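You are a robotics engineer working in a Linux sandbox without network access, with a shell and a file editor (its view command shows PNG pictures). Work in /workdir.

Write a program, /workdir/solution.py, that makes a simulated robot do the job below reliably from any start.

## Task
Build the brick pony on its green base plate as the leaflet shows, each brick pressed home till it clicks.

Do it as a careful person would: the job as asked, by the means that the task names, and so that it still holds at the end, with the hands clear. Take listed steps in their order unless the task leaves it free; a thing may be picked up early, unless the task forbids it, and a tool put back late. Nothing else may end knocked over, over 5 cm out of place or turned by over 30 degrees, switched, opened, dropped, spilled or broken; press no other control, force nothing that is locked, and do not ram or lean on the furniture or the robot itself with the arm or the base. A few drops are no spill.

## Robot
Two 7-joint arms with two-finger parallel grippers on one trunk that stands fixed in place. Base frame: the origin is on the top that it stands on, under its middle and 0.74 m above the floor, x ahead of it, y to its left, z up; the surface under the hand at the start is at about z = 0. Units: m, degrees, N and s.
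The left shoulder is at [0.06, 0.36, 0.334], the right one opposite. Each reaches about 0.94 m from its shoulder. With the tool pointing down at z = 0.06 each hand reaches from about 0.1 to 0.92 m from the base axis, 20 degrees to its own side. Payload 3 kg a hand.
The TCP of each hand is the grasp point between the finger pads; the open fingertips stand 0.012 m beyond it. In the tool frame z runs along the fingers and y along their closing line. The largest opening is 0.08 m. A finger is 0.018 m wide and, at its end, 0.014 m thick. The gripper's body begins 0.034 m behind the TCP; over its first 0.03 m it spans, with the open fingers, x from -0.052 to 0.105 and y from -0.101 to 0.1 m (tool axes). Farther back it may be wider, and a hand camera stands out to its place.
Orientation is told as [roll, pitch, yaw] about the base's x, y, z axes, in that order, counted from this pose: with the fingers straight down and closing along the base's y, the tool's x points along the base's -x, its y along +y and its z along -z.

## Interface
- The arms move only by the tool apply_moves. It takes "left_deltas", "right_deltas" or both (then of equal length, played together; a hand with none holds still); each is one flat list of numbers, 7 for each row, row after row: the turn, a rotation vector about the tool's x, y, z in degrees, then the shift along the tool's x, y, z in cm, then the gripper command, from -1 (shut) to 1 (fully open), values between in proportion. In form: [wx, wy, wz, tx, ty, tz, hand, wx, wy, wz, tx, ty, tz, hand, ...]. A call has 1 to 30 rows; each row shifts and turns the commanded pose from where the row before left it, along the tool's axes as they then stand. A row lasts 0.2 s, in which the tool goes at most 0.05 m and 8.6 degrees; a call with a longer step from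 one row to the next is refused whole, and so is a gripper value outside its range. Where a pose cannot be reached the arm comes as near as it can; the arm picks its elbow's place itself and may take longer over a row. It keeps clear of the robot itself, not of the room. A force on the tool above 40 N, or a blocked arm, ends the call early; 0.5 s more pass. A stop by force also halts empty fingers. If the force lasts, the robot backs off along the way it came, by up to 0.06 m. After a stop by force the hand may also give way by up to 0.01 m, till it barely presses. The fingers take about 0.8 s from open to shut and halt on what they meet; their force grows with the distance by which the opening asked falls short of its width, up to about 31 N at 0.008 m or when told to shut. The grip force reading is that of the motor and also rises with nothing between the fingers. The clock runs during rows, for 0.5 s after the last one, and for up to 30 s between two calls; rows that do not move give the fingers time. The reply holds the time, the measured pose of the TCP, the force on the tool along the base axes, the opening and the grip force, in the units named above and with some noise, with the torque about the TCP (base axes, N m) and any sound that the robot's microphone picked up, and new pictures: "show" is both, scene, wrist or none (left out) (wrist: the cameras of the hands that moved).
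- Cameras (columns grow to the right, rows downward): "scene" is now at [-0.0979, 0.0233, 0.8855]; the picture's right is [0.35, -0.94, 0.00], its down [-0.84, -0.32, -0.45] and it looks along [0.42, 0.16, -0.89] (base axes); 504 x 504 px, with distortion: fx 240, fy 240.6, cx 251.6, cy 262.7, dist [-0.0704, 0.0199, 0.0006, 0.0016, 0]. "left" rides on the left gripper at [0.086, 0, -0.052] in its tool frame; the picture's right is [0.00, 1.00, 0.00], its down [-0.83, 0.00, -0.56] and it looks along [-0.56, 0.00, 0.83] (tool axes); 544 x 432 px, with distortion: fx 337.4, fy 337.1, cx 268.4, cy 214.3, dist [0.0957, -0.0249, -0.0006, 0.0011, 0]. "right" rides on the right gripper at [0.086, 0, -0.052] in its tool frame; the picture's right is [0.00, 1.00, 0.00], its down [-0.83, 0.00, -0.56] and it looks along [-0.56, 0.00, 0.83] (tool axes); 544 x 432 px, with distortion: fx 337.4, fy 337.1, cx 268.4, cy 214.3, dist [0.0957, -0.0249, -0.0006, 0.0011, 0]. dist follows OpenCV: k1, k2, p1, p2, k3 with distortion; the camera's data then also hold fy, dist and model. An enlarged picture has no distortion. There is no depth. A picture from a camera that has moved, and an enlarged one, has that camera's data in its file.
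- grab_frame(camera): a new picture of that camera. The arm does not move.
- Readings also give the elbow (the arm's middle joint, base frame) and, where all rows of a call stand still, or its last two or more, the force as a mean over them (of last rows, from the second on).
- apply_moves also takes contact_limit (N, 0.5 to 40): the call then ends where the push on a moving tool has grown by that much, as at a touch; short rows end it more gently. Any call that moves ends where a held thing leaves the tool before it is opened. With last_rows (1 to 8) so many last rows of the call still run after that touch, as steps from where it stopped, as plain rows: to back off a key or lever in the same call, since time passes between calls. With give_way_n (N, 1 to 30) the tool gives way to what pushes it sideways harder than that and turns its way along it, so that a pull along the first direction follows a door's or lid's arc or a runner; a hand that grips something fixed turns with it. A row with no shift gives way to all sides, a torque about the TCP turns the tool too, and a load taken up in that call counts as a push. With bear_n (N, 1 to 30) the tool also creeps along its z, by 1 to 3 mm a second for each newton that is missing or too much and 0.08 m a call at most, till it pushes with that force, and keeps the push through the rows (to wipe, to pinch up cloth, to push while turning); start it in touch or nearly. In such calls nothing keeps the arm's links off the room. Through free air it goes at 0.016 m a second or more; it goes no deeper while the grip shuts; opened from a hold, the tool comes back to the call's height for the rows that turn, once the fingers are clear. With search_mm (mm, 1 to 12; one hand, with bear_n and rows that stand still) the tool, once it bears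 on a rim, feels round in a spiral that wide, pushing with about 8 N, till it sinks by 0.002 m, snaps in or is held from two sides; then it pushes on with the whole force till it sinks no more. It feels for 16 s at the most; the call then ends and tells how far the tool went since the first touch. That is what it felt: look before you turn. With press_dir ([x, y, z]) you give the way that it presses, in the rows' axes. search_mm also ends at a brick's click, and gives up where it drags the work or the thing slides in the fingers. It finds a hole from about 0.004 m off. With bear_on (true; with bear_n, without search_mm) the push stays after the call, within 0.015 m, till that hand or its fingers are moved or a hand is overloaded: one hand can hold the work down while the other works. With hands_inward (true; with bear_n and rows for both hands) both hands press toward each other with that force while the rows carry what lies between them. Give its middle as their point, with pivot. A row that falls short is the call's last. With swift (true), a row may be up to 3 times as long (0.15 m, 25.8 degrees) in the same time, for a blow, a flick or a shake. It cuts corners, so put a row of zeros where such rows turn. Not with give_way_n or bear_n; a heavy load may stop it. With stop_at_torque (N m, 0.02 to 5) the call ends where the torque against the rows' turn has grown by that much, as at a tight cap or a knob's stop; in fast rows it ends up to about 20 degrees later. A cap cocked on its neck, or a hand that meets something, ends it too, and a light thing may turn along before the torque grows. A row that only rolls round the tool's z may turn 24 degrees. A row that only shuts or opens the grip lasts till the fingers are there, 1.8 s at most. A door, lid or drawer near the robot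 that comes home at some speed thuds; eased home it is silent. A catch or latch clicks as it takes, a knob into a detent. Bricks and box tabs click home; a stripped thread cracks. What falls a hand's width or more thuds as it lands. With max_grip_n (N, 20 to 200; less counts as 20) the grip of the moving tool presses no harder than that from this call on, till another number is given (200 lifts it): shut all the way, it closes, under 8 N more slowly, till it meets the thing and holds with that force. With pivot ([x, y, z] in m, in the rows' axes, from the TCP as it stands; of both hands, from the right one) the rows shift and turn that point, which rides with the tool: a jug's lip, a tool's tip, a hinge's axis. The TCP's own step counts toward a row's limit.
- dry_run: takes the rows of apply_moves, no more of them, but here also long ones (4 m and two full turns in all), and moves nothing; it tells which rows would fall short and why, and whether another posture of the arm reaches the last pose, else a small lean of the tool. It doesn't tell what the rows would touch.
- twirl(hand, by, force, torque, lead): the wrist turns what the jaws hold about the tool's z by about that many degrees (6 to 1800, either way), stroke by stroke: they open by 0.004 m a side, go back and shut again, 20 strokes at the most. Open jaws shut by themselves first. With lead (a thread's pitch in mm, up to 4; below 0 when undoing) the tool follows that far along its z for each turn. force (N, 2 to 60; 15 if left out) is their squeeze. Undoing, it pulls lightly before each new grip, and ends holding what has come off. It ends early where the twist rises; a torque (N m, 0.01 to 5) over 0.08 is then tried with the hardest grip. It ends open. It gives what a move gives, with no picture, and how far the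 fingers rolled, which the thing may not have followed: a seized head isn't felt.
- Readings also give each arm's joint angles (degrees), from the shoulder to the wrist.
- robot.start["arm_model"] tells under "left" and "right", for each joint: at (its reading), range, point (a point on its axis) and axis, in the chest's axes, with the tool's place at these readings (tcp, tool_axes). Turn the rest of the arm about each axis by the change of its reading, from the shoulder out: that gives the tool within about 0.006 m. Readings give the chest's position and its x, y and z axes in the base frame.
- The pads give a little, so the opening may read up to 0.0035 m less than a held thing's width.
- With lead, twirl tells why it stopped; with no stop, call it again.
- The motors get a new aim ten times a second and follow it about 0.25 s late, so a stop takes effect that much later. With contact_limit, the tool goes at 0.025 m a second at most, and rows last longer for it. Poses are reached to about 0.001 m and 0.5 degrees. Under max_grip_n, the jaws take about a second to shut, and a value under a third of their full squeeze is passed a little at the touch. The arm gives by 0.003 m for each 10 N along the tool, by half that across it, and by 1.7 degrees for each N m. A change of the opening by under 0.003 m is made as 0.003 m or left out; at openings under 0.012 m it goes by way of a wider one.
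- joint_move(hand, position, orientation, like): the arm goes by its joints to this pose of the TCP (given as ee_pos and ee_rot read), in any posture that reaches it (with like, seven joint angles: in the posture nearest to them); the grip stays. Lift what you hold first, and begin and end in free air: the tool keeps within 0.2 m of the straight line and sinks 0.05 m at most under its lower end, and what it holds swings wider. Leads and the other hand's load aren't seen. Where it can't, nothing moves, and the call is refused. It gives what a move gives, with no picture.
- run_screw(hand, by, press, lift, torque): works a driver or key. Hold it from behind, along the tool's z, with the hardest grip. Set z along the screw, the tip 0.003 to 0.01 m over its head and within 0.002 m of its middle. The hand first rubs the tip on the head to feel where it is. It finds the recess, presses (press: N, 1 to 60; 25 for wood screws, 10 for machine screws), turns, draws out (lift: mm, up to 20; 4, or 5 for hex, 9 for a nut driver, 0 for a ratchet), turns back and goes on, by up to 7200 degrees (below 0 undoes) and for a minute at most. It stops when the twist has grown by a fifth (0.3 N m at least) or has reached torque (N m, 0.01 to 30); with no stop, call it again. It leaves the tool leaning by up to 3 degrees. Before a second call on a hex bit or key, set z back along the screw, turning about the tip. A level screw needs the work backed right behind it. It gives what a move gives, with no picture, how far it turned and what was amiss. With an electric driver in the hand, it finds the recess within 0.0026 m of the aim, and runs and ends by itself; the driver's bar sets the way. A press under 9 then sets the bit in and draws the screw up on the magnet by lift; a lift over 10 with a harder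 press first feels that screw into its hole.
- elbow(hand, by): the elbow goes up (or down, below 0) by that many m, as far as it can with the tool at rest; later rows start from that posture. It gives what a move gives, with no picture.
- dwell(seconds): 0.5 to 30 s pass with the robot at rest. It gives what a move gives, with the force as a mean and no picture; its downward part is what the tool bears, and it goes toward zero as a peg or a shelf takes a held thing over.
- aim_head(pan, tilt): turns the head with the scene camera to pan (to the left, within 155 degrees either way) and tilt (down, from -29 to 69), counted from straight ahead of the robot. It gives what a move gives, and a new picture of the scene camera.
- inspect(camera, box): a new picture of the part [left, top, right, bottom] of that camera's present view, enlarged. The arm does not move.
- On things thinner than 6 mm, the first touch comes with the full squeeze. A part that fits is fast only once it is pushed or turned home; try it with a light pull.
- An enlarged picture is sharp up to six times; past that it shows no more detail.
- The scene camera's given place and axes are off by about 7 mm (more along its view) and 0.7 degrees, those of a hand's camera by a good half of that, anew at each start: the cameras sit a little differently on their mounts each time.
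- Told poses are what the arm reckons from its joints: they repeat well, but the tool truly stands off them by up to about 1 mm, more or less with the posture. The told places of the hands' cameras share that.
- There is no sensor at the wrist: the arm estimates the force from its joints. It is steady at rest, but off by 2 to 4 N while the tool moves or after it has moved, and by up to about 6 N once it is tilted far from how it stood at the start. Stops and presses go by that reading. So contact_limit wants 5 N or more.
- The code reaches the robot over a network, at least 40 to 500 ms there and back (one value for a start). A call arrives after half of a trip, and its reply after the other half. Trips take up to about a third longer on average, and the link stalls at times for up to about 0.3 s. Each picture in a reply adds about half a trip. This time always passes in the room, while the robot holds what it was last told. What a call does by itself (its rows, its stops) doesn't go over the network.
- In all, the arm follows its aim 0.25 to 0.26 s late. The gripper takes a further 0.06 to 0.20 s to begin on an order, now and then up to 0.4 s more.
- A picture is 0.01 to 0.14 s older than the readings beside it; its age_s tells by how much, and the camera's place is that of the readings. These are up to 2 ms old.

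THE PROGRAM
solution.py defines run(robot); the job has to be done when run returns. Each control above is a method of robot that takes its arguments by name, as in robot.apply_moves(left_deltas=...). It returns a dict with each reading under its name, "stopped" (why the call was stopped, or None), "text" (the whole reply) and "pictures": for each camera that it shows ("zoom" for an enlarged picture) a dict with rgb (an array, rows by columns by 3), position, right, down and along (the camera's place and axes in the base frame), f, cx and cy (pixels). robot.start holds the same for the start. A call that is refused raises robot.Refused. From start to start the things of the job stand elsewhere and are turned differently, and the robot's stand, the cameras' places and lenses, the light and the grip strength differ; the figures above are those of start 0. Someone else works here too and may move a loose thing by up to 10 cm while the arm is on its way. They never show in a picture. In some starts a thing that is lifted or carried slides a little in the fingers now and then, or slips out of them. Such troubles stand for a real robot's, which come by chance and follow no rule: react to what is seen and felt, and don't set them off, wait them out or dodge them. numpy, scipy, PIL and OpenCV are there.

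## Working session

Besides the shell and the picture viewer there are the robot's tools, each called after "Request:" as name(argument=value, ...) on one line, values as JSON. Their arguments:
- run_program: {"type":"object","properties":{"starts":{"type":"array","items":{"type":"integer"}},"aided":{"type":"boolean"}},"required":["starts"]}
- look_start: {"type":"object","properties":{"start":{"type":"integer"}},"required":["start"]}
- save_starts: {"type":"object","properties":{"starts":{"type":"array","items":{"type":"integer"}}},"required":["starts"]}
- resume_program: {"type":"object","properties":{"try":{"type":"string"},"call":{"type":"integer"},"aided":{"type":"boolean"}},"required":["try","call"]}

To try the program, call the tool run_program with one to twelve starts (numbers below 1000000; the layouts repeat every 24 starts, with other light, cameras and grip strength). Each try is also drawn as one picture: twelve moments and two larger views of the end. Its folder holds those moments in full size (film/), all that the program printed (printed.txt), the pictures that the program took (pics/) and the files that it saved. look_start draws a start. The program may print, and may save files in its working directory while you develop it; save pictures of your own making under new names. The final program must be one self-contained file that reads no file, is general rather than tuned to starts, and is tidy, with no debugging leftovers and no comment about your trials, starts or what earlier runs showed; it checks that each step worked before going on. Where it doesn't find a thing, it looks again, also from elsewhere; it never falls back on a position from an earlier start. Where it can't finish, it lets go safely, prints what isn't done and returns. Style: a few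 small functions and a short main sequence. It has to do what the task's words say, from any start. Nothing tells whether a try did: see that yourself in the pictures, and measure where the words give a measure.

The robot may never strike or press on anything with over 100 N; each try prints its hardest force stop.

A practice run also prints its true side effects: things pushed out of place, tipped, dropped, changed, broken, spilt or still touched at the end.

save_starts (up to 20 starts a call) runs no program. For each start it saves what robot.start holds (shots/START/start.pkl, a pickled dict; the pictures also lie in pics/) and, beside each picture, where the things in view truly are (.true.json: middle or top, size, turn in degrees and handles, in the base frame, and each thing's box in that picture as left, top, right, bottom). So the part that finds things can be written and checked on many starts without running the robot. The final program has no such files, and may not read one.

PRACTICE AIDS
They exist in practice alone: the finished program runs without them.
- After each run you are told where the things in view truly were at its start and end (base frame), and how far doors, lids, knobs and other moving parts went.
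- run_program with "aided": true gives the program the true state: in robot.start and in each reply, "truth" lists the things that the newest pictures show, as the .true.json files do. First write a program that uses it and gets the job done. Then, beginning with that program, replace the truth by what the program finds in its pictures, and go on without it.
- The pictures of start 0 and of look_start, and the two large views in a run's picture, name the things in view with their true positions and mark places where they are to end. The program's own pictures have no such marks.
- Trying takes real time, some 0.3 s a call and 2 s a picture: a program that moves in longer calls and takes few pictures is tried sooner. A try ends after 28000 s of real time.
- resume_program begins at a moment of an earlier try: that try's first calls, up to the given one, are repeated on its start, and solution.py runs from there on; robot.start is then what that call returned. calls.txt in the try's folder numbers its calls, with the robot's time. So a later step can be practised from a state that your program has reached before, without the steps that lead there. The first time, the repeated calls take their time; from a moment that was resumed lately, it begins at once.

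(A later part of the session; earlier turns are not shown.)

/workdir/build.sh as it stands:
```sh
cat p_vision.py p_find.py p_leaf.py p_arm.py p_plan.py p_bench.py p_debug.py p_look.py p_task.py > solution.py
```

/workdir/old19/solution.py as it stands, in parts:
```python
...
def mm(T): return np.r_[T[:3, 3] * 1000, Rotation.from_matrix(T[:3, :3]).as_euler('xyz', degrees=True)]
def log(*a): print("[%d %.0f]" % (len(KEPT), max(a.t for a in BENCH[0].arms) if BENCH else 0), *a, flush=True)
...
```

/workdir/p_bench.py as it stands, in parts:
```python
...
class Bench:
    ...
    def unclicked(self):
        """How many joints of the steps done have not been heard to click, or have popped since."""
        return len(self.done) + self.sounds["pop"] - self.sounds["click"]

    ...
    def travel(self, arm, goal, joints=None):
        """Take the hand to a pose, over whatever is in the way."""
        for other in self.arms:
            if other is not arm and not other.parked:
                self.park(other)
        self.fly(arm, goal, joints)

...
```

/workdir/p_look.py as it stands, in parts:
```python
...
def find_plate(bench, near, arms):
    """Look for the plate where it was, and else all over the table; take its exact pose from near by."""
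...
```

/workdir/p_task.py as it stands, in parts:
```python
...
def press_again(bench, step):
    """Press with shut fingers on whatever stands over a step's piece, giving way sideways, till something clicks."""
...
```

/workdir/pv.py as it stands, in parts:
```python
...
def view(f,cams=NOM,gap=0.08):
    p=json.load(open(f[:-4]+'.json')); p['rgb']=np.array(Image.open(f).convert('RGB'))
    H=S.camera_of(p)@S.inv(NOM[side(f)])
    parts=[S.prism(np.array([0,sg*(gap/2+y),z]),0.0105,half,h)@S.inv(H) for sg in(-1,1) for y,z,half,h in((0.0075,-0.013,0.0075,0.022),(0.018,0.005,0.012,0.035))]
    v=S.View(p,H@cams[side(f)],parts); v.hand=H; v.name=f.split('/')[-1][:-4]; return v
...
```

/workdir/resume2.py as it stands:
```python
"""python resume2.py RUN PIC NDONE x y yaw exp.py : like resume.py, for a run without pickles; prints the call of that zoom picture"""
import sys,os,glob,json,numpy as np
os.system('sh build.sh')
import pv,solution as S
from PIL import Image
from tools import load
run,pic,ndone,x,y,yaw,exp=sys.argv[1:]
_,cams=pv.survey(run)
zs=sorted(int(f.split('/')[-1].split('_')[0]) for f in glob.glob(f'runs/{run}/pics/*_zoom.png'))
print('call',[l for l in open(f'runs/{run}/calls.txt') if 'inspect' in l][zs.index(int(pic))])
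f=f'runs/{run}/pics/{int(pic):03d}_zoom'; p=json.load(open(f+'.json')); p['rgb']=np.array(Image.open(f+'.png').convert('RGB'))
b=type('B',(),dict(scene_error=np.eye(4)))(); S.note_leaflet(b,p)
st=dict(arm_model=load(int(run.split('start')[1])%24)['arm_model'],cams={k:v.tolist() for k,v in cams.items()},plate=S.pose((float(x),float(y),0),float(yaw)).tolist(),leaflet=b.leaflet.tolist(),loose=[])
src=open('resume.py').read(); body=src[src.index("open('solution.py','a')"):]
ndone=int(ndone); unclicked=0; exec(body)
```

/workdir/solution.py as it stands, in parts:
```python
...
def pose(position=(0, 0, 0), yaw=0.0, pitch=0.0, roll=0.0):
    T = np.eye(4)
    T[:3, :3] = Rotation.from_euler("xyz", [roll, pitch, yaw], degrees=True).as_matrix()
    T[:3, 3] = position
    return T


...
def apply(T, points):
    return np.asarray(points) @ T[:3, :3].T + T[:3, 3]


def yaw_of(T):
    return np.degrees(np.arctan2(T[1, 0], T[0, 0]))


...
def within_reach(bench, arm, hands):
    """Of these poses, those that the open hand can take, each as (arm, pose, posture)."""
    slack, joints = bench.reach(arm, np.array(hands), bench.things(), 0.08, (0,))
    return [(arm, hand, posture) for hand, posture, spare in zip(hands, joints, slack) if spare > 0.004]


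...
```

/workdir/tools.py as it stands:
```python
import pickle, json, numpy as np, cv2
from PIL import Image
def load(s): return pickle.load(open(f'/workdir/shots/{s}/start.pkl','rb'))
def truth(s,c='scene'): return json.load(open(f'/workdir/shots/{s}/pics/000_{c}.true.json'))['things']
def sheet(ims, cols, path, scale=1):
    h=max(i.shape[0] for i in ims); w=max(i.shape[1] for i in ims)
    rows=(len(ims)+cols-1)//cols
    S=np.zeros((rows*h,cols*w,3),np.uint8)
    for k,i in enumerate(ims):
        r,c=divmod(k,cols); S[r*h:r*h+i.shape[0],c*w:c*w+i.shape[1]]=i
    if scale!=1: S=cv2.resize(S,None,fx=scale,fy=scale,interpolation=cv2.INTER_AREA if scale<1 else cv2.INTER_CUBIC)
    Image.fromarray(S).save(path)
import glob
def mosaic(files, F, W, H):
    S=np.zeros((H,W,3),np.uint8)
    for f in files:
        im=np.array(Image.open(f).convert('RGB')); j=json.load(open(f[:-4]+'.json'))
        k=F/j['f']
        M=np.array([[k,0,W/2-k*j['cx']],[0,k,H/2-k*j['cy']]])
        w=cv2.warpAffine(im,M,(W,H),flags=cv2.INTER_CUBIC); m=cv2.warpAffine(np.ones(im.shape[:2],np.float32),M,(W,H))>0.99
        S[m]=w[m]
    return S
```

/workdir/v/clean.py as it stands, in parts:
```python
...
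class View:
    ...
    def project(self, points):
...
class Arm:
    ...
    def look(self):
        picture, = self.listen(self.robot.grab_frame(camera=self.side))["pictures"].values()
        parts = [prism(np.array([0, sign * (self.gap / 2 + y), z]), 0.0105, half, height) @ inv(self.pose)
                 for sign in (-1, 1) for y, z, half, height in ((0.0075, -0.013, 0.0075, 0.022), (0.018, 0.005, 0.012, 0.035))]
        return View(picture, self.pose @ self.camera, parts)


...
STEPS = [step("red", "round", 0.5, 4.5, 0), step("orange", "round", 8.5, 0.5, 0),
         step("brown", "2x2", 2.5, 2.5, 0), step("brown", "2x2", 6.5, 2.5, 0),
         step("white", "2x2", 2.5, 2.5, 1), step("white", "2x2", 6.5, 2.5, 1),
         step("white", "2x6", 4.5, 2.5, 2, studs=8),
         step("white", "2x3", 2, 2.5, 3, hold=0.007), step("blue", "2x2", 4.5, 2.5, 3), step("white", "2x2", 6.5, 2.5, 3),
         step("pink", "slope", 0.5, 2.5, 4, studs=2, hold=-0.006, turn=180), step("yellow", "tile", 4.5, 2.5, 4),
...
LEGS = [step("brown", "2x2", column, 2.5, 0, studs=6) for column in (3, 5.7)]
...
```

View /workdir/v/show.png

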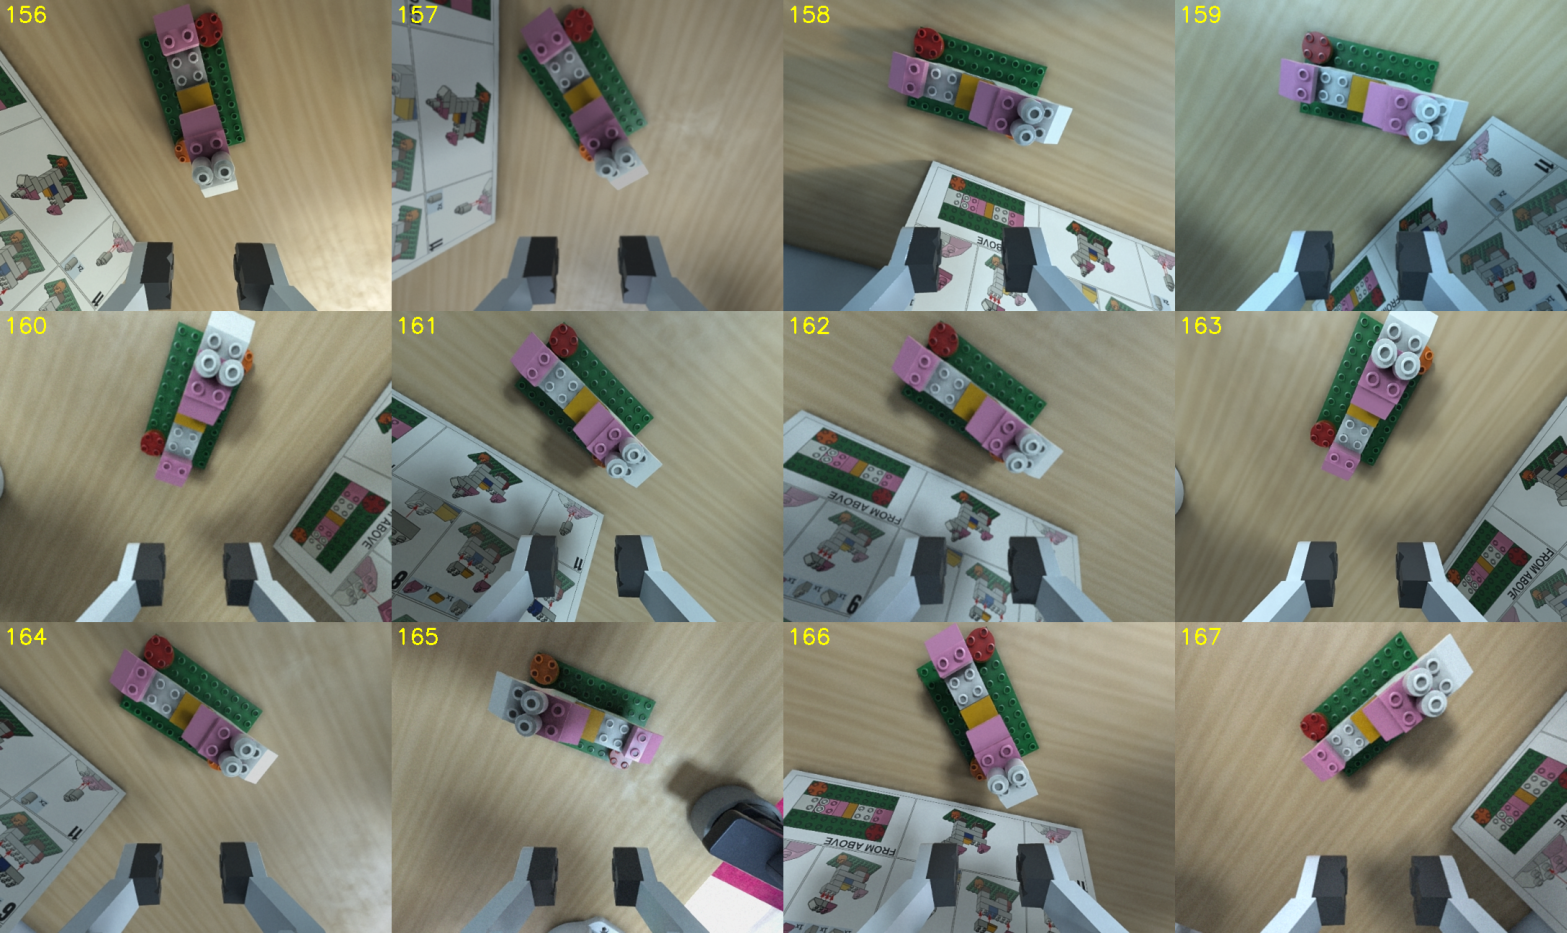

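```bash
cd /workdir && export OMP_NUM_THREADS=1; cat sp.py; cat resume.py; cat x1.py; ls runs/049_start162/pics/*.png | sed 's/.*\///' | sort -n | tail -42 | tr '\n' ' '; echo; ls runs/048_start149/pics/*.png | sed 's/.*\///' | sort -n | tail -46 | tr '\n' ' '; sed -n 626,660p solution.py; sed -n 1150,1196p solution.py
```

```text
"""python sp.py RUN [scale] n... : sheet of pics by number"""
import sys,glob,numpy as np,cv2
from PIL import Image
from tools import sheet
d=sys.argv[1]; a=sys.argv[2:]; sc=1
if '.' in a[0]: sc=float(a.pop(0))
ims=[]
for n in a:
    f=glob.glob(f'runs/{d}/pics/{int(n):03d}_*.png')[0]; im=np.array(Image.open(f).convert('RGB'))
    if im.shape[1]!=544: im=cv2.resize(im,(432,432))
    cv2.putText(im,f.split('/')[-1][:-4],(5,30),0,1,(255,255,0),2); ims.append(im)
sheet(ims,min(int(2.6/sc),len(ims)),'v/show.png',sc)
"""python resume.py RUN K NDONE UNCLICKED exp.py : builds solution.py that restores the bench of picture K and runs experiment(bench)"""
import sys,pickle,os,numpy as np
from tools import load
run,k,ndone,unclicked,exp=sys.argv[1],int(sys.argv[2]),int(sys.argv[3]),int(sys.argv[4]),sys.argv[5]
os.system('sh build.sh')
get=lambda k: pickle.load(open(f'runs/{run}/k{k:03d}.pkl','rb'))
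d=get(k); cams={}
for j in range(k,0,-1):
    e=get(j)
    if 'side' in e: cams.setdefault(e['side'],e['camera'].tolist())
    if len(cams)==2: break
s=load(int(run.split('start')[1])%24)
st=dict(arm_model=s['arm_model'],cams=cams,plate=d['plate'].tolist(),leaflet=d['leaflet'].tolist(),loose=[(c,h,T.tolist(),float(sc)) for c,h,T,sc in d['loose']],
        load=d.get('load') and (d['load'][0],d['load'][1].tolist()))
open('solution.py','a').write(f'''

ST={st!r}
class Wrap:
    def __init__(s, robot):
        s._r = robot; pic = dict(position=[0,0,0], right=[1,0,0], down=[0,1,0], along=[0,0,1])
        s.start = dict(robot.dwell(seconds=0.5), arm_model=ST["arm_model"], pictures=dict(left=pic, right=pic))
    def __getattr__(s, name): return getattr(s._r, name)
def run(robot):
    global note_leaflet, scene_picture
    note_leaflet = scene_picture = lambda *a: None
    bench = Bench(Wrap(robot)); BENCH.append(bench)
    bench.plate, bench.leaflet, bench.plate_known = np.array(ST["plate"]), np.array(ST["leaflet"]), True
    bench.loose = [Found(c, h, np.array(T), sc) for c, h, T, sc in ST["loose"]]
    bench.done = STEPS[:{ndone}]; bench.sounds["click"] = {ndone}; bench.sounds["pop"] = {unclicked}
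    for arm in bench.arms:
        arm.camera = np.array(ST["cams"][arm.side]); arm.parked = norm((arm.pose - bench.parking(arm))[:3, 3]) < 0.02
    experiment(bench)
'''+open(exp).read())
def side_look(bench, z=0.11, turns=(90, -90)):
    for turn in turns:
        point = apply(bench.plate, (0.03, 0, z))
        hands = [pose(point, yaw_of(bench.plate) + turn + more, lean) @ pose((0.0, 0, 0.06)) for lean in (50, 40, 30, 20, 10) for more in (0, 20, -20)]
        for arm, hand, joints in [o for arm in sorted(bench.arms, key=lambda a: a.parked) for o in within_reach(bench, arm, hands)][:1]:
            arm.opening = 0.08
            bench.travel(arm, hand, joints); arm.look(); log("side", mm(hand))
def poke(bench, column, top, limit, y=0):
    hands = np.array([bench.plate @ pose(((column - 4.5) * PITCH, y, top + 0.012 + 0.004), yaw) for yaw in (0, 180)])
    ways = [(2 * arm.parked + 0.1 * norm(joints - arm.joints), arm, hands[i], joints) for arm in bench.arms
            for i, (slack, joints) in enumerate(zip(*bench.reach(arm, hands, bench.things(), 0, (0.03, 0)))) if slack > 0]
    _, arm, hand, joints = min(ways, key=lambda way: way[0])
    arm.opening = 0
    bench.travel(arm, backed(hand, 0.03), joints); arm.move(hand); rest = arm.force.copy()
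    log("poke", column, limit)
    for _ in range(22):
        arm.shift(np.array([0, 0, -0.001]))
        if arm.force[2] - rest[2] > 1.5: log("  ", mm(inv(hand) @ arm.pose)[:3] + [0, 0, 4], arm.force - rest)
        if arm.force[2] - rest[2] > limit or bench.unclicked() <= 0: break
    arm.shift(np.array([0, 0, 0.015])); arm.move(raised(hand, 0.03))
TOP = FLAT + 7 * BRICK + STUD_H
def lean_on(bench, column, top, force, y=0):
    arm = bench.arms[1]
    hand = min((bench.plate @ pose(((column - 4.5) * PITCH, y, top + 0.016), yaw) for yaw in (0, 180)), key=lambda T: abs(yaw_of(inv(T) @ arm.pose)))
    arm.opening = 0
    bench.travel(arm, backed(hand, 0.03)); arm.move(hand); rest = arm.force.copy()
    while arm.force[2] - rest[2] < 3.5: arm.shift(np.array([0, 0, -0.001]))
    log("lean", column, force, mm(inv(hand) @ arm.pose)[:3] + [0, 0, 4], arm.force - rest, rest)
    for f in force:
        if bench.unclicked() > 0:
            arm.send([STILL] * 12, bear_n=f, give_way_n=1)
            log("  ", f, mm(inv(hand) @ arm.pose) + [0, 0, 4, 0, 0, 0], arm.force - rest, bench.unclicked())
    arm.shift(np.array([0, 0, 0.015])); arm.move(raised(hand, 0.03))
536_left.png 547_zoom.png 558_right.png 568_zoom.png 571_right.png 579_right.png 581_right.png 590_zoom.png 594_right.png 601_right.png 603_right.png 613_zoom.png 618_right.png 628_zoom.png 631_right.png 638_right.png 641_right.png 646_right.png 656_right.png 704_zoom.png 713_left.png 721_left.png 723_left.png 730_left.png 745_zoom.png 749_left.png 757_left.png 759_left.png 769_zoom.png 773_left.png 781_left.png 783_left.png 801_zoom.png 811_right.png 818_right.png 820_right.png 825_right.png 844_zoom.png 848_right.png 855_right.png 857_right.png 871_right.png 
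475_left.png 477_left.png 488_zoom.png 493_left.png 504_zoom.png 508_left.png 515_left.png 517_left.png 528_zoom.png 531_left.png 538_left.png 541_left.png 551_zoom.png 555_left.png 567_zoom.png 571_left.png 578_left.png 580_left.png 593_left.png 672_zoom.png 682_right.png 695_right.png 698_right.png 701_right.png 702_zoom.png 712_left.png 720_left.png 722_left.png 734_zoom.png 737_left.png 744_left.png 746_left.png 762_zoom.png 773_right.png 783_zoom.png 787_right.png 794_right.png 796_right.png 810_zoom.png 819_left.png 832_zoom.png 836_left.png 843_left.png 845_left.png 860_left.png 863_left.png 
@dataclass(eq=False)
class Step:
    colour: str
    shape: str
    slot: np.ndarray
    force: float
    hold: float


def step(colour, shape, column, row, level, studs=4, hold=0.0, turn=0):
    """Column and row are those of the piece's middle; hold shifts the grip along it, over the studs that take it."""
    slot = pose(((column - 4.5) * PITCH, (row - 2.5) * PITCH, FLAT + level * BRICK), turn)
    return Step(colour, shape, slot, 4 + 3.4 * studs, hold)


STEPS = [step("red", "round", 0.5, 4.5, 0), step("orange", "round", 8.5, 0.5, 0),
         step("brown", "2x2", 2.5, 2.5, 0), step("brown", "2x2", 6.5, 2.5, 0),
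         step("white", "2x2", 2.5, 2.5, 1), step("white", "2x2", 6.5, 2.5, 1),
         step("white", "2x6", 4.5, 2.5, 2, studs=8),
         step("white", "2x3", 2, 2.5, 3, hold=0.007), step("blue", "2x2", 4.5, 2.5, 3), step("white", "2x2", 6.5, 2.5, 3),
         step("pink", "slope", 0.5, 2.5, 4, studs=2, hold=-0.006, turn=180), step("yellow", "tile", 4.5, 2.5, 4),
         step("white", "2x2", 6.5, 2.5, 4),
         step("white", "2x3", 7, 2.5, 5, hold=-0.007),
         step("white", "1x2", 7, 2.5, 6, studs=2), step("pink", "slope", 5.5, 2.5, 6, studs=2, hold=-0.006, turn=180),
         step("white", "slope", 8.5, 2.5, 6, studs=2, hold=-0.006),
         step("pink", "plate", 6.5, 2.5, 7),
         step("white", "peg", 7, 2, 7 + 1 / 3, studs=1), step("white", "peg", 7, 3, 7 + 1 / 3, studs=1)]
# Where a push on the pony goes down through a leg, clear of the ears.
LEGS = [step("brown", "2x2", column, 2.5, 0, studs=6) for column in (3, 5.7)]


# ---------------------------------------------------------------- reach and clearance

def post(x, y, radius, height):
Take = namedtuple("Take", "cost arm piece pose hold held joints opening")
# How far a hand may lean, and how far it then grips towards a piece's end.
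GRIPS = [(0, 0), (15, 0), (28, 0), (38, 0), (-28, 0), (-28, -0.5), *itertools.product((46, 51, 56), (0, 0.5, 1))]


def grip_height(shape):
    return 0.018 if SHAPES[shape].height == BRICK else 0.0126


def lowest(lean):
    """How far a leaning hand reaches below its grasp point."""
    return -apply(pose(pitch=lean), [(-0.009, 0, -0.012), (0.009, 0, -0.012), (0.053, 0, 0.045), (-0.11, 0, 0.054)])[:, 2].min()


def holds(step):
    """The poses of the hand, from the piece, in which its fingers find room where the piece goes."""
    yaws = {"peg": (90, 270), "round": range(0, 360, 30)}.get(step.shape, (0, 180))
    return np.array([pose((step.hold, 0, grip_height(step.shape)), yaw) for yaw in yaws])


def width(shape, hold):
    return np.ptp(apply(inv(hold), MODELS[shape].points)[:, 1])


def penalty(bench, arm, hand):
    """The cost of a pose of the hand that has led to trouble before, or that has the wrist behind the robot's post."""
    behind = 30 * max(0, -backed(hand, 0.2)[0, 3]) + 10 * (backed(hand, 0.2)[0, 3] < 0 > arm.sign * hand[1, 3])
    return behind + 10 * sum(other is arm and abs(hand - tried).max() < 0.03 for other, tried in bench.failed)


def direct_takes(bench, step, piece, things):
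    """The ways to take a piece so that the same grip can press it into its place."""
    takes, opening = [], width(step.shape, holds(step)[0]) + 0.012
    for arm in bench.arms if piece.rest == 0 else ():
        puts = bench.plate @ step.slot @ holds(step)
        put, put_joints = bench.reach(arm, puts, back=(0.035, 0))
        ways = [(T, i) for T in alike(piece) for i in np.flatnonzero(put > 0)]
        if ways:
            hands = np.array([T @ holds(step)[i] for T, i in ways])
            for (T, i), hand, slack, joints in zip(ways, hands, *bench.reach(arm, hands, things, opening)):
                if slack > 0.003 and not penalty(bench, arm, hand):
                    cost = norm(joints - put_joints[i]) + 0.5 * norm(joints - arm.joints) + 2 * arm.parked
                    cost += penalty(bench, arm, puts[i]) - 400 * min(slack, put[i], 0.01)
                    takes.append(Take(cost, arm, piece, T, holds(step)[i], inv(holds(step)[i]), joints, opening))
    return takes
```

```bash
cd /workdir && export OMP_NUM_THREADS=1; python sp.py 049_start162 0.85 603 638 641 646 721 723 730 757 759; cp v/show.png v/a.png; python sp.py 048_start149 0.85 541 578 580 593 720 722
```

```text
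(no output)
```

View /workdir/v/a.png

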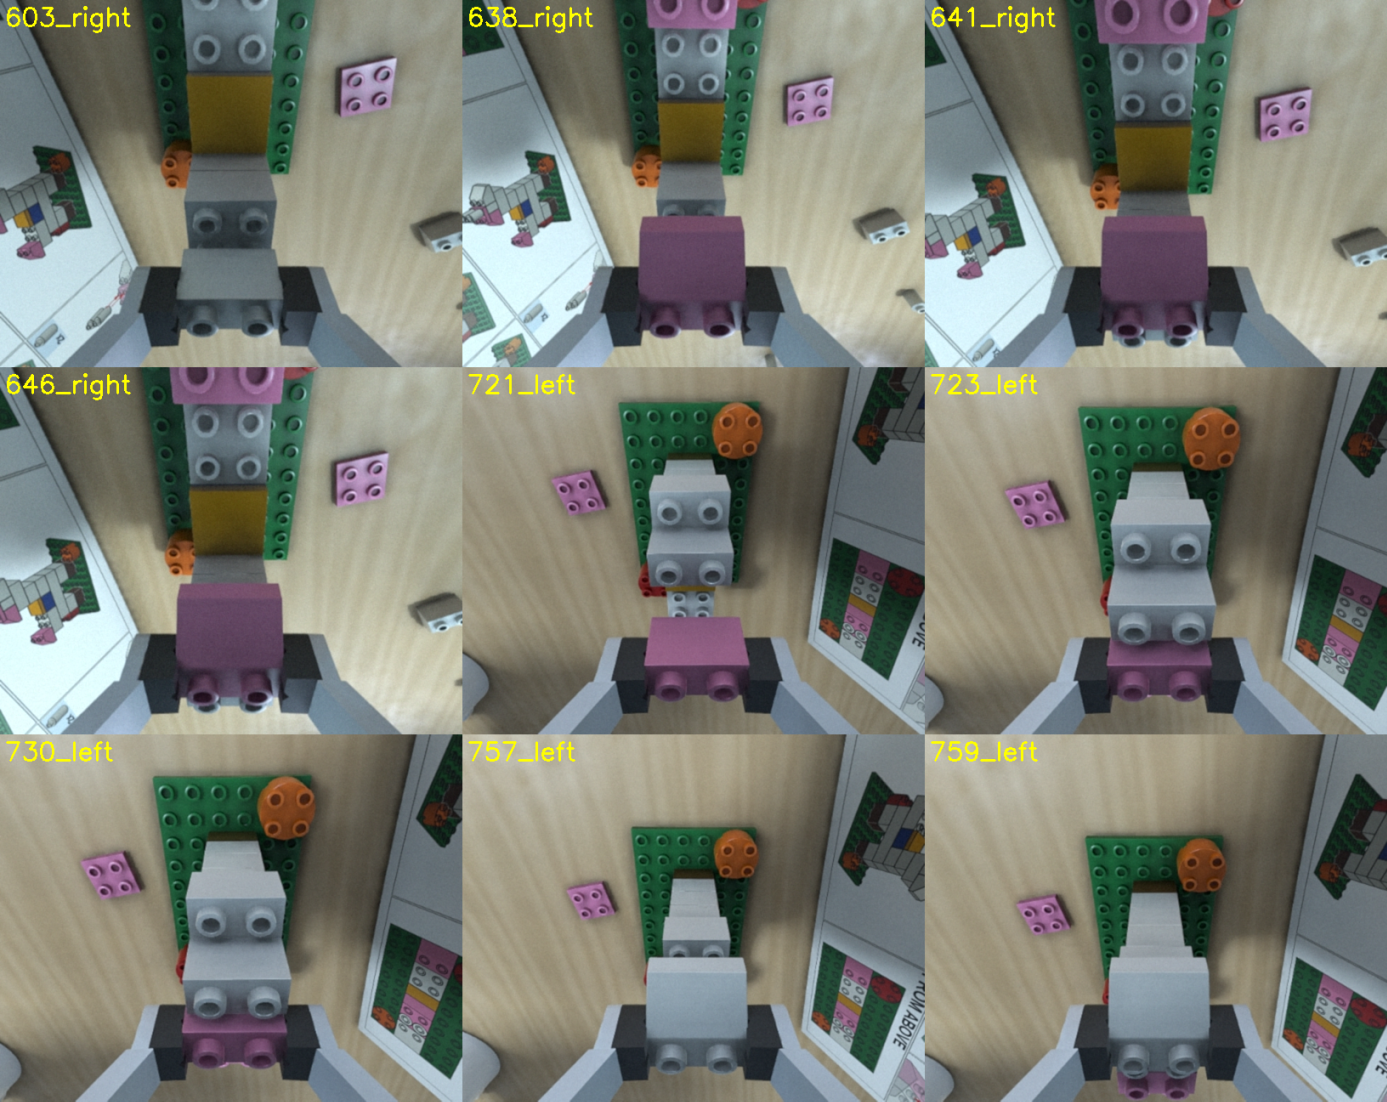

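View /workdir/v/show.png

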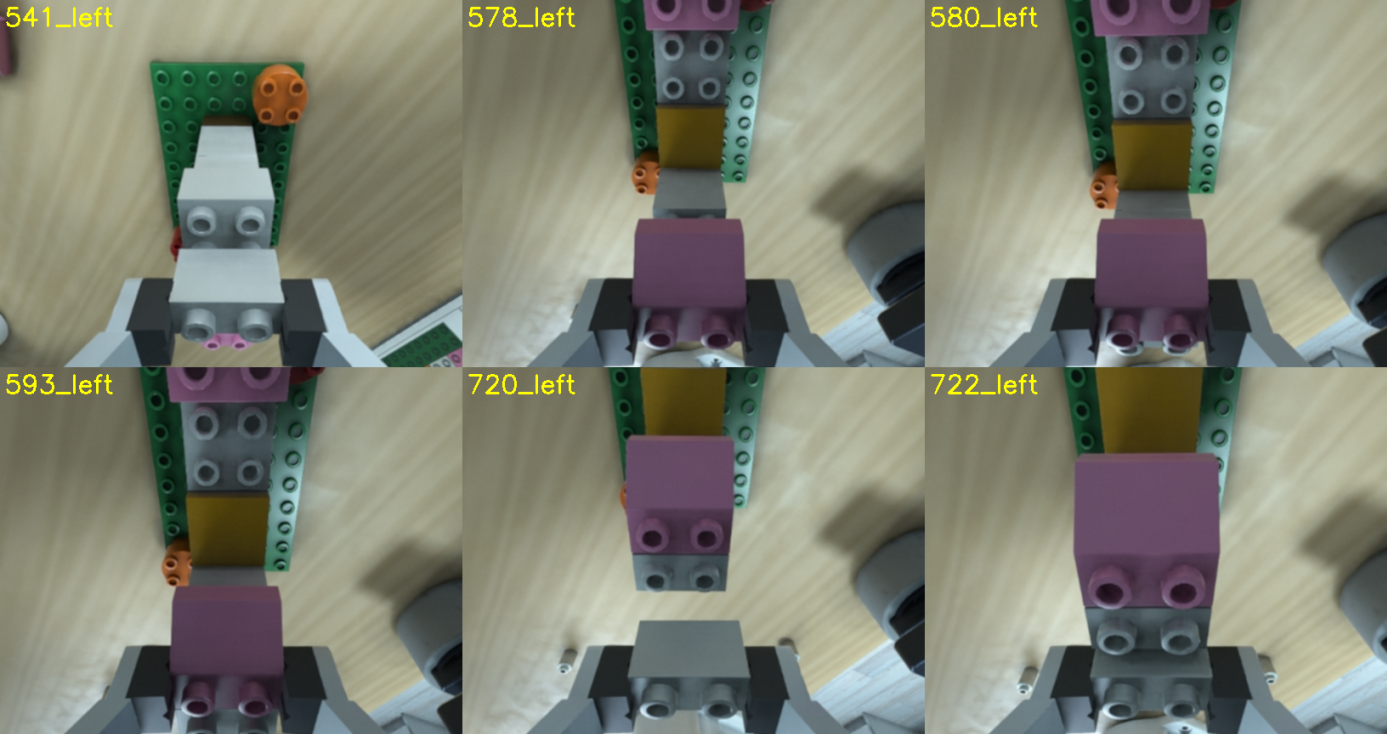

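```bash
cd /workdir && export OMP_NUM_THREADS=1; cat p_debug.py; cat runs/*/printed.txt | grep -o -i "heard.*" | sed -E 's/[-0-9.]+/N/g' | cut -c1-80 | sort | uniq -c | sort -rn | head -20; cat x7.py; grep -n "pop" runs/0{33,34,39,42}_*/printed.txt | cut -c1-150 | head -40
```

```text
import pickle, time
np.set_printoptions(suppress=True, linewidth=170, precision=2)
KEPT, BENCH = [], []
def mm(T): return np.r_[T[:3, 3] * 1000, Rotation.from_matrix(T[:3, :3]).as_euler('xyz', degrees=True)]
def log(*a): print("[%d %.0f]" % (len(KEPT), max(a.t for a in BENCH[0].arms) if BENCH else 0), *a, flush=True)
def keep(picture, arm=None):
    b = BENCH[0] if BENCH else None
    KEPT.append(1)
    d = dict(picture=picture)
    if arm: d.update(side=arm.side, pose=arm.pose, gap=arm.gap, camera=arm.camera, load=arm.load and (arm.load.shape, arm.load.pose))
    if b: d.update(plate=b.plate, done=[STEPS.index(s) for s in b.done], loose=[(p.colour, p.shape, p.pose, p.score) for p in b.loose], leaflet=b.leaflet)
    pickle.dump(d, open("k%03d.pkl" % len(KEPT), "wb"))
def extra(r): return [l for l in r['text'].split('\n') if not l.startswith(('t:', 'left_', 'right_', 'chest', 'head', 'left joints', 'right joints', 'stops so'))]
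   1274 heard: click']
     27 heard: pop']
     12 heard: thud']
      8 heard: thud', 'stopped in row N (right hand): the held thing left the tool; the 
      8 heard: thud', 'stopped in row N (left hand): the held thing left the tool; the c
      5 heard: click', 'stopped in row N (right hand): the force on the tool passed its 
      5 heard to click
      2 heard: pop', 'stopped in row N (left hand): the force on the tool passed its lim
      2 heard: click, pop']
      2 heard: click, click']
      1 heard: pop, pop, pop, thud, thud']
      1 heard: pop, pop, pop']
      1 heard: pop, click, pop, pop, pop, pop, click, click', 'stopped in row N (right h
      1 heard: pop, click']
      1 heard: click, pop, pop', 'stopped in row N (left hand): the force on the tool pa
      1 heard: click', 'stopped in row N (left hand): the force on the tool passed its l
      1 heard: click', 'stopped in row N (left hand): it sank and bears again, or is hel
def experiment(bench):
    for p in bench.loose:
        p.rest = int(np.argmin([norm(r.pose[2] - p.pose[2]) for r in RESTS[p.shape]]))
        if p.rest: bench.upset.add(kind(p))
    for step in STEPS[len(bench.done):][:3]:
        persist(bench, build, step)
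    print("done", len(bench.done), bench.unclicked(), "." * 2400)
runs/033_start40/printed.txt:248:[84 953] told ['heard: pop']
runs/033_start46/printed.txt:207:[59 561] told ['heard: click, pop']
runs/033_start57/printed.txt:217:[66 632] told ['heard: pop']
runs/033_start61/printed.txt:250:[77 885] told ['heard: pop']
runs/033_start62/printed.txt:447:[130 1338] told ['heard: pop']
runs/034_start47/printed.txt:255:[80 822] told ['heard: pop']
runs/034_start49/printed.txt:358:[99 1170] told ['heard: pop']
runs/034_start49/printed.txt:464:[143 1670] told ['heard: pop']
runs/034_start55/printed.txt:406:[110 1305] told ['heard: pop']
runs/039_start69/printed.txt:344:[98 1006] told ['heard: pop']
runs/039_start69/printed.txt:363:[102 1044] told ['heard: click, pop']
```

```bash
cd /workdir && export OMP_NUM_THREADS=1; cat > x9.py <<'E'
def side_zoom(bench, turns=(90, -90)):
    for turn in turns:
        point = apply(bench.plate, (0.0, 0, 0.085))
        hands = [pose(point, yaw_of(bench.plate) + turn + more, lean) @ pose((0.02, 0, d)) for lean in (-28, -20, -10, 0) for d in (0.09, 0.11) for more in (0, 15, -15)]
        for arm, hand, joints in [o for arm in sorted(bench.arms, key=lambda a: a.parked) for o in within_reach(bench, arm, hands)][:1]:
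            log("side", arm.side, mm(hand))
def experiment(bench):
    side_zoom(bench)
E
sed -n 660,700p solution.py; sed -n 886,933p solution.py; sed -n 20,36p solution.py; for s in 034_start55:406 033_start62:447 033_start40:248 033_start61:250 034_start47:255; do f=runs/${s%:*}/printed.txt; n=${s#*:}; echo == $s; sed -n "$((n-9)),$((n+9))p" $f | cut -c1-170; done
```

```text
def post(x, y, radius, height):
    return prism(np.array([x, y, 0]), radius, radius, height, True)


# Balls (x, y, z, radius) that cover the hand: its body, the camera, the box across from it and the flange.
HAND = np.array([(0, y, z, 0.021) for y in np.linspace(-0.083, 0.083, 7) for z in (0.054, 0.088)]
                + [(x, y, 0.038, 0.004) for x in (-0.014, 0.014) for y in np.linspace(-0.095, 0.095, 11)]
                + [(-0.096, 0, 0.066, 0.019), (-0.06, 0, 0.083, 0.012), (0.036, 0, 0.062, 0.021)]
                + [(0.05, y, z, 0.002) for y in (-0.016, 0, 0.016) for z in (0.046, 0.078)]
                + [(0, 0, z, 0.047) for z in (0.14, 0.18, 0.22)] + [(0, y, 0.135, 0.028) for y in (-0.065, 0.075)])
FIXTURES = [post(0, 0, 0.05, 0.05), post(0, 0, 0.042, 0.13), post(0, 0, 0.022, 1.0)] + [
    solid for y in (-0.36, 0.36) for solid in (post(0.06, y, 0.06, 0.39), post(0.06, y, 0.072, 0.05),
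                                               prism(np.array([-0.02, y, 0]), 0.075, 0.075, 0.1),
                                               prism(np.array([-0.015, y, 0]), 0.08, 0.095, 0.02))]
WALL = prism(np.array([1.0, 0, 0]), 0.28, 2, 2)
TABLE = prism(np.array([0, 0, -1.0]), 2, 2, 1)
# The room that the robot's controller keeps free round its own columns.
COLUMNS = [post(0.06, y, 0.1, 0.39) for y in (-0.36, 0.36)] + [post(0, 0, 0.024, 1.0)]


def fingers(opening):
    outline = [(0, -0.011), (0.007, -0.011), (0.013, -0.011), (0, 0), (0.014, 0), (0.016, 0.012), (0.025, 0.025)]
    return np.array([(x, sign * (opening / 2 + y), z, 0.001) for x in (-0.008, 0, 0.008) for sign in (-1, 1) for y, z in outline])


def placed(hands, balls):
    centres = balls[:, :3] @ hands[:, :3, :3].transpose(0, 2, 1) + hands[:, None, :3, 3]
    return np.dstack([centres, np.tile(balls[:, 3], (len(hands), 1))])


def room(balls, solids):
    """For each set of balls, the least gap to any of the solids."""
    gaps = np.ones(balls.shape[:2])
    for planes in solids:
        gaps = np.minimum(gaps, (balls[..., :3] @ planes[:, :3].T + planes[:, 3]).max(2) - balls[..., 3])
    return gaps.min(1)


def apart(balls, others):
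    gaps = norm(balls[:, :, None, :3] - others[:, None, :, :3], axis=3) - balls[:, :, None, 3] - others[:, None, :, 3]
    return gaps.min((1, 2))
# Where each hand looks from: bearing, distance from its shoulder and lean, for the left arm.
OUTLOOKS = ((80, 0.31, 38), (32, 0.38, 36), (-8, 0.32, 40), (-36, 0.49, 34), (-66, 0.34, 38))


def within_reach(bench, arm, hands):
    """Of these poses, those that the open hand can take, each as (arm, pose, posture)."""
    slack, joints = bench.reach(arm, np.array(hands), bench.things(), 0.08, (0,))
    return [(arm, hand, posture) for hand, posture, spare in zip(hands, joints, slack) if spare > 0.004]


def outlooks(bench, arm, attempt):
    """Poses from which a hand's camera sees its half of the table; each attempt has others."""
    turn, back = ((0, 0), (-18, 0.03), (16, -0.02), (-8, -0.04), (7, 0.06))[attempt]
    foot = arm.chain.points[0] * [1, 1, 0]
    hands = [pose(foot, arm.sign * (bearing + turn)) @ pose((distance - back, 0, 0.27), 0, lean + 100 * back)
             for bearing, distance, lean in OUTLOOKS]
    return within_reach(bench, arm, hands)


def looks(bench, outlooks):
    """The views from these outlooks, one after the other, but for those that the arm does not get to."""
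    for arm, hand, joints in outlooks:
        with contextlib.suppress(Trouble):
            bench.travel(arm, hand, joints)
            yield arm.look()


def close_looks(bench, point, distance, arms=None):
    for arm in sorted(arms or bench.arms, key=lambda arm: arm.parked):
        hands = [pose(point, arm.bearing(point) + turn, lean) @ pose((-0.025, 0, distance))
                 for lean in (15, 30, 45, 0) for turn in (0, 60, -60)]
        yield from looks(bench, within_reach(bench, arm, hands)[:2])


def looks_round(bench, point, distance):
    for turn in range(0, 360, 60):
        hands = [pose(point, turn, lean) @ pose((-0.025, 0, distance)) for lean in (-18, -6, 6, 20)]
        arms = sorted(bench.arms, key=lambda arm: arm.parked)
        yield from looks(bench, [outlook for arm in arms for outlook in within_reach(bench, arm, hands)][:1])


def far_looks(bench, near, arms, first=0):
    """Views of the whole table, over and over from other places, beginning near that point."""
    for attempt in range(first, 5):
        ahead = [outlook for arm in arms for outlook in outlooks(bench, arm, attempt)]
        yield from looks(bench, sorted(ahead, key=lambda outlook: (outlook[0].parked, norm(outlook[1][:2, 3] - near[:2]))))



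PITCH, BRICK, FLAT = 0.016, 0.0192, 0.0064
STUD_H, STUD_R, HOLE_R, PLAY, LIP, RIM = 0.0041, 0.00466, 0.00285, 0.0002, 0.0068, 0.0032

Shape = namedtuple("Shape", "form nx ny height")
# Points along edges, with the normal of the surface where that is round, and the solids that hide edges.
Model = namedtuple("Model", "points tangents normals solids")


def pose(position=(0, 0, 0), yaw=0.0, pitch=0.0, roll=0.0):
    T = np.eye(4)
    T[:3, :3] = Rotation.from_euler("xyz", [roll, pitch, yaw], degrees=True).as_matrix()
    T[:3, 3] = position
    return T


def nudge(step):
== 034_start55:406
[107 1285] grip 0.0151 [-0.22 -0.33  0.1   0.2  -0.2  -0.27] [ 0.6   1.15 -0.47]
[108 1292] held [-0.05 -0.04  0.32 -0.    0.12  0.  ] 0.67
[108 1292] plate [ 1.21 -0.28  0.01 -0.2  -0.09  0.03] 0.77 near [ 0.02 -0.03 -0.1 ] 0.76
[109 1294] plate [-0.23 -0.04  0.27 -0.22 -0.08 -0.  ] 0.77 near [ 0.08 -0.05 -0.09] 0.78
[109 1297]   miss 1 [-0.31 -0.59  0.24] 0.00 [-0.08  0.07] [ 1.5  0.8 -1.6]
[109 1298]   push [ 0.79 -0.73  3.95 -0.08  0.07 -0.05] [-2.3 -2.2  5. ]
[110 1300] plate [ 0.09  0.12  0.31 -0.2  -0.08  0.07] 0.77 near [ 0.07 -0.08  0.03] 0.79
[110 1303]   miss 1 [-0.08  0.11 -0.  ] 0.00 [-0.16  0.12] [ 1.6  0.7 -0.9]
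[110 1304]   push [ 0.11 -0.17  2.9  -0.16  0.12 -0.23] [-1.2 -0.6  3.3]
[110 1305] told ['heard: pop']
[110 1305]   push [ 0.   -0.08  2.1  -0.16  0.12 -0.23] [-1.4 -1.   4.3]
[110 1306]   push [ 0.03 -0.28  1.3  -0.16  0.12 -0.23] [-2.  -1.2  5.1]
[110 1307]   push [ 0.23 -0.25  0.8  -0.16  0.12 -0.23] [-0.1 -1.6  4.6]
[110 1308] told ['heard: click']
[110 1308]   push [ 0.34 -0.34  0.3  -0.16  0.12 -0.23] [-1.1 -1.5  6.7]
[110 1309]   push [ 0.56 -0.51  0.3  -0.16  0.12 -0.23] [-1.6 -1.8  9.3]
[110 1310]   push [ 0.42 -0.74  0.3  -0.16  0.02 -0.23] [-2.2 -0.1 11.2]
[110 1312]   push [ 0.57 -0.61  0.   -0.16  0.12 -0.23] [-0.4 -2.7 13.6]
[110 1312] seen 1 [2.9 1.6 4.8]
== 033_start62:447
[129 1323]   push [-0.05  0.57  4.22  0.11  0.16  0.29] [-2.1  0.8 12.5]
[129 1324]   push [-0.07  0.68  4.21  0.11  0.26  0.39] [-3.   0.1 15.2]
[129 1326] short [ 0.82 -1.66  2.88  0.11 -0.04 -0.29] [ 1.  -0.7  0.8] [ 16.  -7.   9. 161.   1.  26. -74.]
[130 1327] plate [ 0.06 -0.68  0.94 -0.1   0.54 -0.  ] 0.75 near [0.05 0.03 0.04] 0.61
[130 1333]   miss 2 [-0.33 -0.02  0.27] 0.18 [ 0.11 -0.05] [ 0.5  0.7 -0.2]
[130 1334]   push [-0.11  0.56  3.83  0.11 -0.05 -0.18] [-1.1 -0.8  3.7]
[130 1335]   push [ 0.08  0.94  3.81  0.11  0.15 -0.08] [-3.3  0.6 10.8]
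[130 1336]   push [ 0.11  0.94  3.81  0.11  0.05 -0.08] [-2.  -2.7 13.2]
[130 1337]   push [ 0.04  0.68  3.81  0.21  0.15 -0.08] [-0.6 -0.4 14.9]
[130 1338] told ['heard: pop']
[131 1339] plate [-0.07 -0.08  0.83 -0.22  0.51 -0.07] 0.75 near [-0.6  -0.07  0.17] 0.71
[131 1339] TROUBLE the piece did not click
[132 1344] set down [341.59   2.28  17.6    0.    -0.1   52.13] piece [ 338.48   -1.98    0.01    0.03   -0.   -127.77]
[134 1368] plate seen [ 406.35 -225.17    1.37   -0.06    0.52   97.62] 0.7226946690709454 0.47873321850928047
[134 1368] === step 15 pink slope
[135 1368] pick pink slope 0 left [ 342.15    2.77   18.      0.      0.   -127.77] hold [-6.  0. 18.  0.  0.  0.]
[135 1385] elbow 0.012 [-47.  -40.7 -23.4] [-56.5 -38.6 -15.7] [-75.17 -37.36  -0.  ] [ 0.04 -0.22 -0.1 ] 1.1
[136 1395] piece [ 3.2   0.91  0.    0.   -0.   -0.48] 0.81
[136 1395] colours {'white': 0.0, 'pink': 0.98}
== 033_start40:248
[80 926] === step 10 pink slope
[81 926] pick pink slope 0 left [395.78 117.21  18.     0.    -0.    -5.23] hold [-6.  0. 18.  0.  0.  0.]
[82 934] piece [ 0.43 -1.2   0.    0.   -0.   -0.02] 0.88
[82 934] colours {'white': 0.0, 'pink': 0.96}
[82 940] grip 0.0308 [ 0.37 -0.74 -0.1  -0.1  -0.2   0.05] [-2.    2.21  3.48]
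[83 947] held [ 0.4  -0.15  0.25  0.08  0.15  0.02] 0.82
[83 947] plate [-0.63  0.32  0.7  -0.29 -0.29  0.11] 0.84 near [-0.03 -0.08 -0.04] 0.81
[84 951] plate [-0.04  0.12  0.83 -0.29 -0.36  0.02] 0.88 near [-0.03 -0.09 -0.04] 0.85
[84 951]   miss 0 [-0.2  -0.6  -0.55] 0.11 [0.08 0.17] [-0.9  1.7  3.1]
[84 953] told ['heard: pop']
[84 953]   push [ 0.51  0.14  3.05  0.08  0.17 -0.11] [-0.6 -0.6  1.1]
[84 955]   push [ 0.6   0.02  2.25  0.08  0.17 -0.11] [-0.5  0.1  3.9]
[84 956]   push [ 0.6   0.02  2.25  0.08  0.17 -0.11] [-1.   1.1  5.7]
[84 957]   push [ 0.33  0.17  0.85  0.08  0.17 -0.01] [-0.3  0.6  5.1]
[84 959] told ['heard: click']
[84 959]   push [ 0.63  0.08 -0.25 -0.02  0.17 -0.01] [-0.6  1.2  6.6]
[84 960]   push [ 1.07  0.32 -0.25 -0.02  0.17 -0.01] [-0.9  2.  10.6]
[84 961]   push [ 1.17  0.3  -0.25 -0.02  0.17 -0.01] [-1.4  1.3 12.3]
[84 962]   push [ 1.16  0.4  -0.26 -0.02  0.27 -0.01] [-2.1  2.1 15. ]
== 033_start61:250
[73 851] === step 11 yellow tile
[74 851] pick yellow tile 0 left [272.22 -44.07  12.6    0.    -0.   -16.58] hold [  0.    0.   12.6   0.    0.  180. ]
[75 865] piece [-2.29  0.05  0.   -0.    0.   -0.34] 0.94
[75 865] colours {'yellow': 0.93}
[75 871] grip 0.0308 [-0.26  0.52  0.2   0.3   0.1  -0.18] [-0.93 -0.11 -0.23]
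[76 877] held [ 1.27  0.22 -0.26  0.02  0.29  0.41] 0.86
[76 877] plate [ 1.75  0.99  0.62  0.22 -0.51  0.  ] 0.78 near [-0.04 -0.01 -0.03] 0.84
[77 881] plate [-0.33  0.19  0.56  0.24 -0.43  0.01] 0.82 near [-0.03 -0.03 -0.02] 0.83
[77 884]   miss 1 [-0.35  0.37 -0.44] -0.08 [0.03 0.06] [-1.5  0.4  0.2]
[77 885] told ['heard: pop']
[77 885]   push [ 0.09 -0.53  3.94  0.03  0.16  0.08] [ 0.7 -0.9  1.9]
[77 887]   push [ 0.11 -0.53  3.84  0.03  0.06  0.08] [-0.6  0.6  4.4]
[77 888]   push [-0.17 -0.52  3.84  0.13  0.06  0.08] [-0.9  1.1  6.2]
[77 889]   push [-0.27 -0.45  3.75  0.13  0.16 -0.03] [-1.4 -0.2  8.3]
[78 892] plate [ 0.26 -0.37  0.39  0.25 -0.46  0.  ] 0.81 near [-0.02 -0.   -0.02] 0.85
[78 895]   miss 1 [-0.32 -0.04  0.21] -0.08 [0.03 0.07] [-0.3 -0.4 -0.8]
[78 896] told ['heard: click']
[78 896]   push [-0.18  0.03  3.3   0.03  0.07  0.18] [-1.   0.5  3.3]
[78 898]   push [-0.2   0.03  3.    0.03  0.17  0.18] [0.  1.7 7.1]
== 034_start47:255
[77 793] pick pink slope 0 left [ 457.45  379.92   18.     -0.     -0.   -152.41] hold [-6.  0. 18.  0.  0.  0.]
[78 802] piece [ 0.55  0.02  0.    0.   -0.   -0.25] 0.84
[78 802] colours {'white': 0.0, 'pink': 0.97}
[78 807] grip 0.0308 [ 0.44 -0.42 -0.1  -0.1  -0.2   0.16] [ 0.35 -1.21  0.83]
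[79 815] held [ 0.1  -0.08  0.15 -0.07  0.08 -0.37] 0.83
[79 815] plate [ 0.38  0.05  0.58 -0.19  0.04  0.24] 0.78 near [0.03 0.06 0.03] 0.82
[80 817] plate [-0.05  0.2   0.45 -0.16  0.    0.01] 0.84 near [ 0.02  0.03 -0.  ] 0.82
[80 819]   miss 1 [ 0.12 -0.56 -0.45] -0.19 [-0.13  0.15] [-0.6 -0.4  0.7]
[80 820]   push [-0.37 -0.34  3.15 -0.13  0.15  0.19] [-0.2  0.2  2.2]
[80 822] told ['heard: pop']
[80 822]   push [-0.31 -0.54  2.35 -0.13  0.15  0.19] [-1.1  1.1  4.4]
[80 823]   push [-0.28 -0.32  0.95 -0.13  0.15  0.19] [-0.9  1.5  4. ]
[80 824] told ['heard: click']
[80 824]   push [-0.4  -0.26 -0.45 -0.13  0.15  0.19] [-1.5  1.5  5.5]
[80 825]   push [-0.4  -0.26 -0.45 -0.13  0.15  0.19] [-1.6 -0.2  8.1]
[80 826]   push [-0.4  -0.26 -0.45 -0.13  0.15  0.19] [-2.2  0.9 10.5]
[80 827]   push [-0.4  -0.26 -0.45 -0.13  0.15  0.19] [-2.8  1.4 12.5]
[80 828]   push [-0.34 -0.23 -0.46 -0.14  0.25  0.19] [-0.7  1.5 14. ]
[80 829]   push [-0.34 -0.23 -0.56 -0.14  0.25  0.19] [-1.4  2.8 16.8]
```

```bash
cd /workdir && export OMP_NUM_THREADS=1; cat > x9.py <<'E'
def side_zoom(bench, turns=(90, -90)):
    for turn in turns:
        hands = [pose(apply(bench.plate, (0, 0, z)), yaw_of(bench.plate) + turn + more) @ pose((-d, 0, 0), 0, lean)
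                 for lean, z, d in ((-56, 0.125, 0.06), (-48, 0.14, 0.06), (-40, 0.15, 0.055), (-30, 0.16, 0.05), (-20, 0.17, 0.045)) for more in (0, 15, -15, 30, -30)]
        for arm, hand, joints in [o for arm in sorted(bench.arms, key=lambda a: a.parked) for o in within_reach(bench, arm, hands)][:1]:
            arm.opening = 0.08
            bench.travel(arm, hand, joints); view = arm.look(); log("side", arm.side, mm(hand))
            for point in ((-0.05, 0, 0.08), (-0.03, 0, 0.035), (0.03, 0, 0.035), (0.03, 0, 0.085), (0.035, 0, 0.13)):
                u, v = view.project(apply(bench.plate, np.array([point])))[0]
                u, v = np.clip(u, 85, 544 - 85), np.clip(v, 68, 432 - 68)
                bench.robot.inspect(camera=arm.side, box=[int(u - 85), int(v - 68), int(u + 85), int(v + 68)])
            return
def experiment(bench):
    find_plate(bench, bench.plate[:3, 3], bench.arms)
    side_zoom(bench)
    for s in (LEGS[0], STEPS[10], LEGS[1]):
        log("again", s.shape, mm(s.slot), bench.unclicked())
        bench.sounds["pop"] += 1 - bench.unclicked()
        press_again(bench, s)
    side_zoom(bench)
    print("done", len(bench.done), bench.unclicked())
E
python resume2.py 049_start162 844 20 0.41 -0.185 82 x9.py; python -c "import solution"; for s in 033_start40:248 033_start61:250 034_start47:255 033_start46:207 033_start57:217; do f=runs/${s%:*}/printed.txt; n=${s#*:}; echo == $s; sed -n "$((n)),\$p" $f | grep -E "heard|again|=== step|TROUBLE" | head -7 | cut -c1-170; done
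```

```text
call 786 1644.3 s inspect

== 033_start40:248
[84 953] told ['heard: pop']
[84 959] told ['heard: click']
[84 967] again brown 2x2 [-32.    0.    6.4] 11 1
[84 993] told ['heard: click']
[84 995] === step 11 yellow tile
[90 1076] told ['heard: click']
[90 1081] === step 12 white 2x2
== 033_start61:250
[77 885] told ['heard: pop']
[78 896] told ['heard: click']
[78 903] told ['heard: click']
[78 908] === step 12 white 2x2
[82 964] told ['heard: click']
[82 968] === step 13 white 2x3
[84 1021] === step 13 white 2x3
== 034_start47:255
[80 822] told ['heard: pop']
[80 824] told ['heard: click']
[80 834] again brown 2x2 [-32.    0.    6.4] 8 1
[80 849] told ['heard: click']
[80 851] === step 11 yellow tile
[85 893] told ['heard: click']
[85 897] === step 12 white 2x2
== 033_start46:207
[59 561] told ['heard: click, pop']
[59 569] again brown 2x2 [-32.    0.    6.4] 12 1
[59 582] told ['heard: click']
[59 583] === step 11 yellow tile
[63 609] told ['heard: click']
[63 614] === step 12 white 2x2
[65 660] === step 12 white 2x2
== 033_start57:217
[66 632] told ['heard: pop']
[67 642] told ['heard: click']
[67 648] again brown 2x2 [-32.    0.    6.4] 10 1
[67 668] told ['heard: click']
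[67 674] === step 11 yellow tile
[71 706] told ['heard: click']
[71 710] === step 12 white 2x2
```

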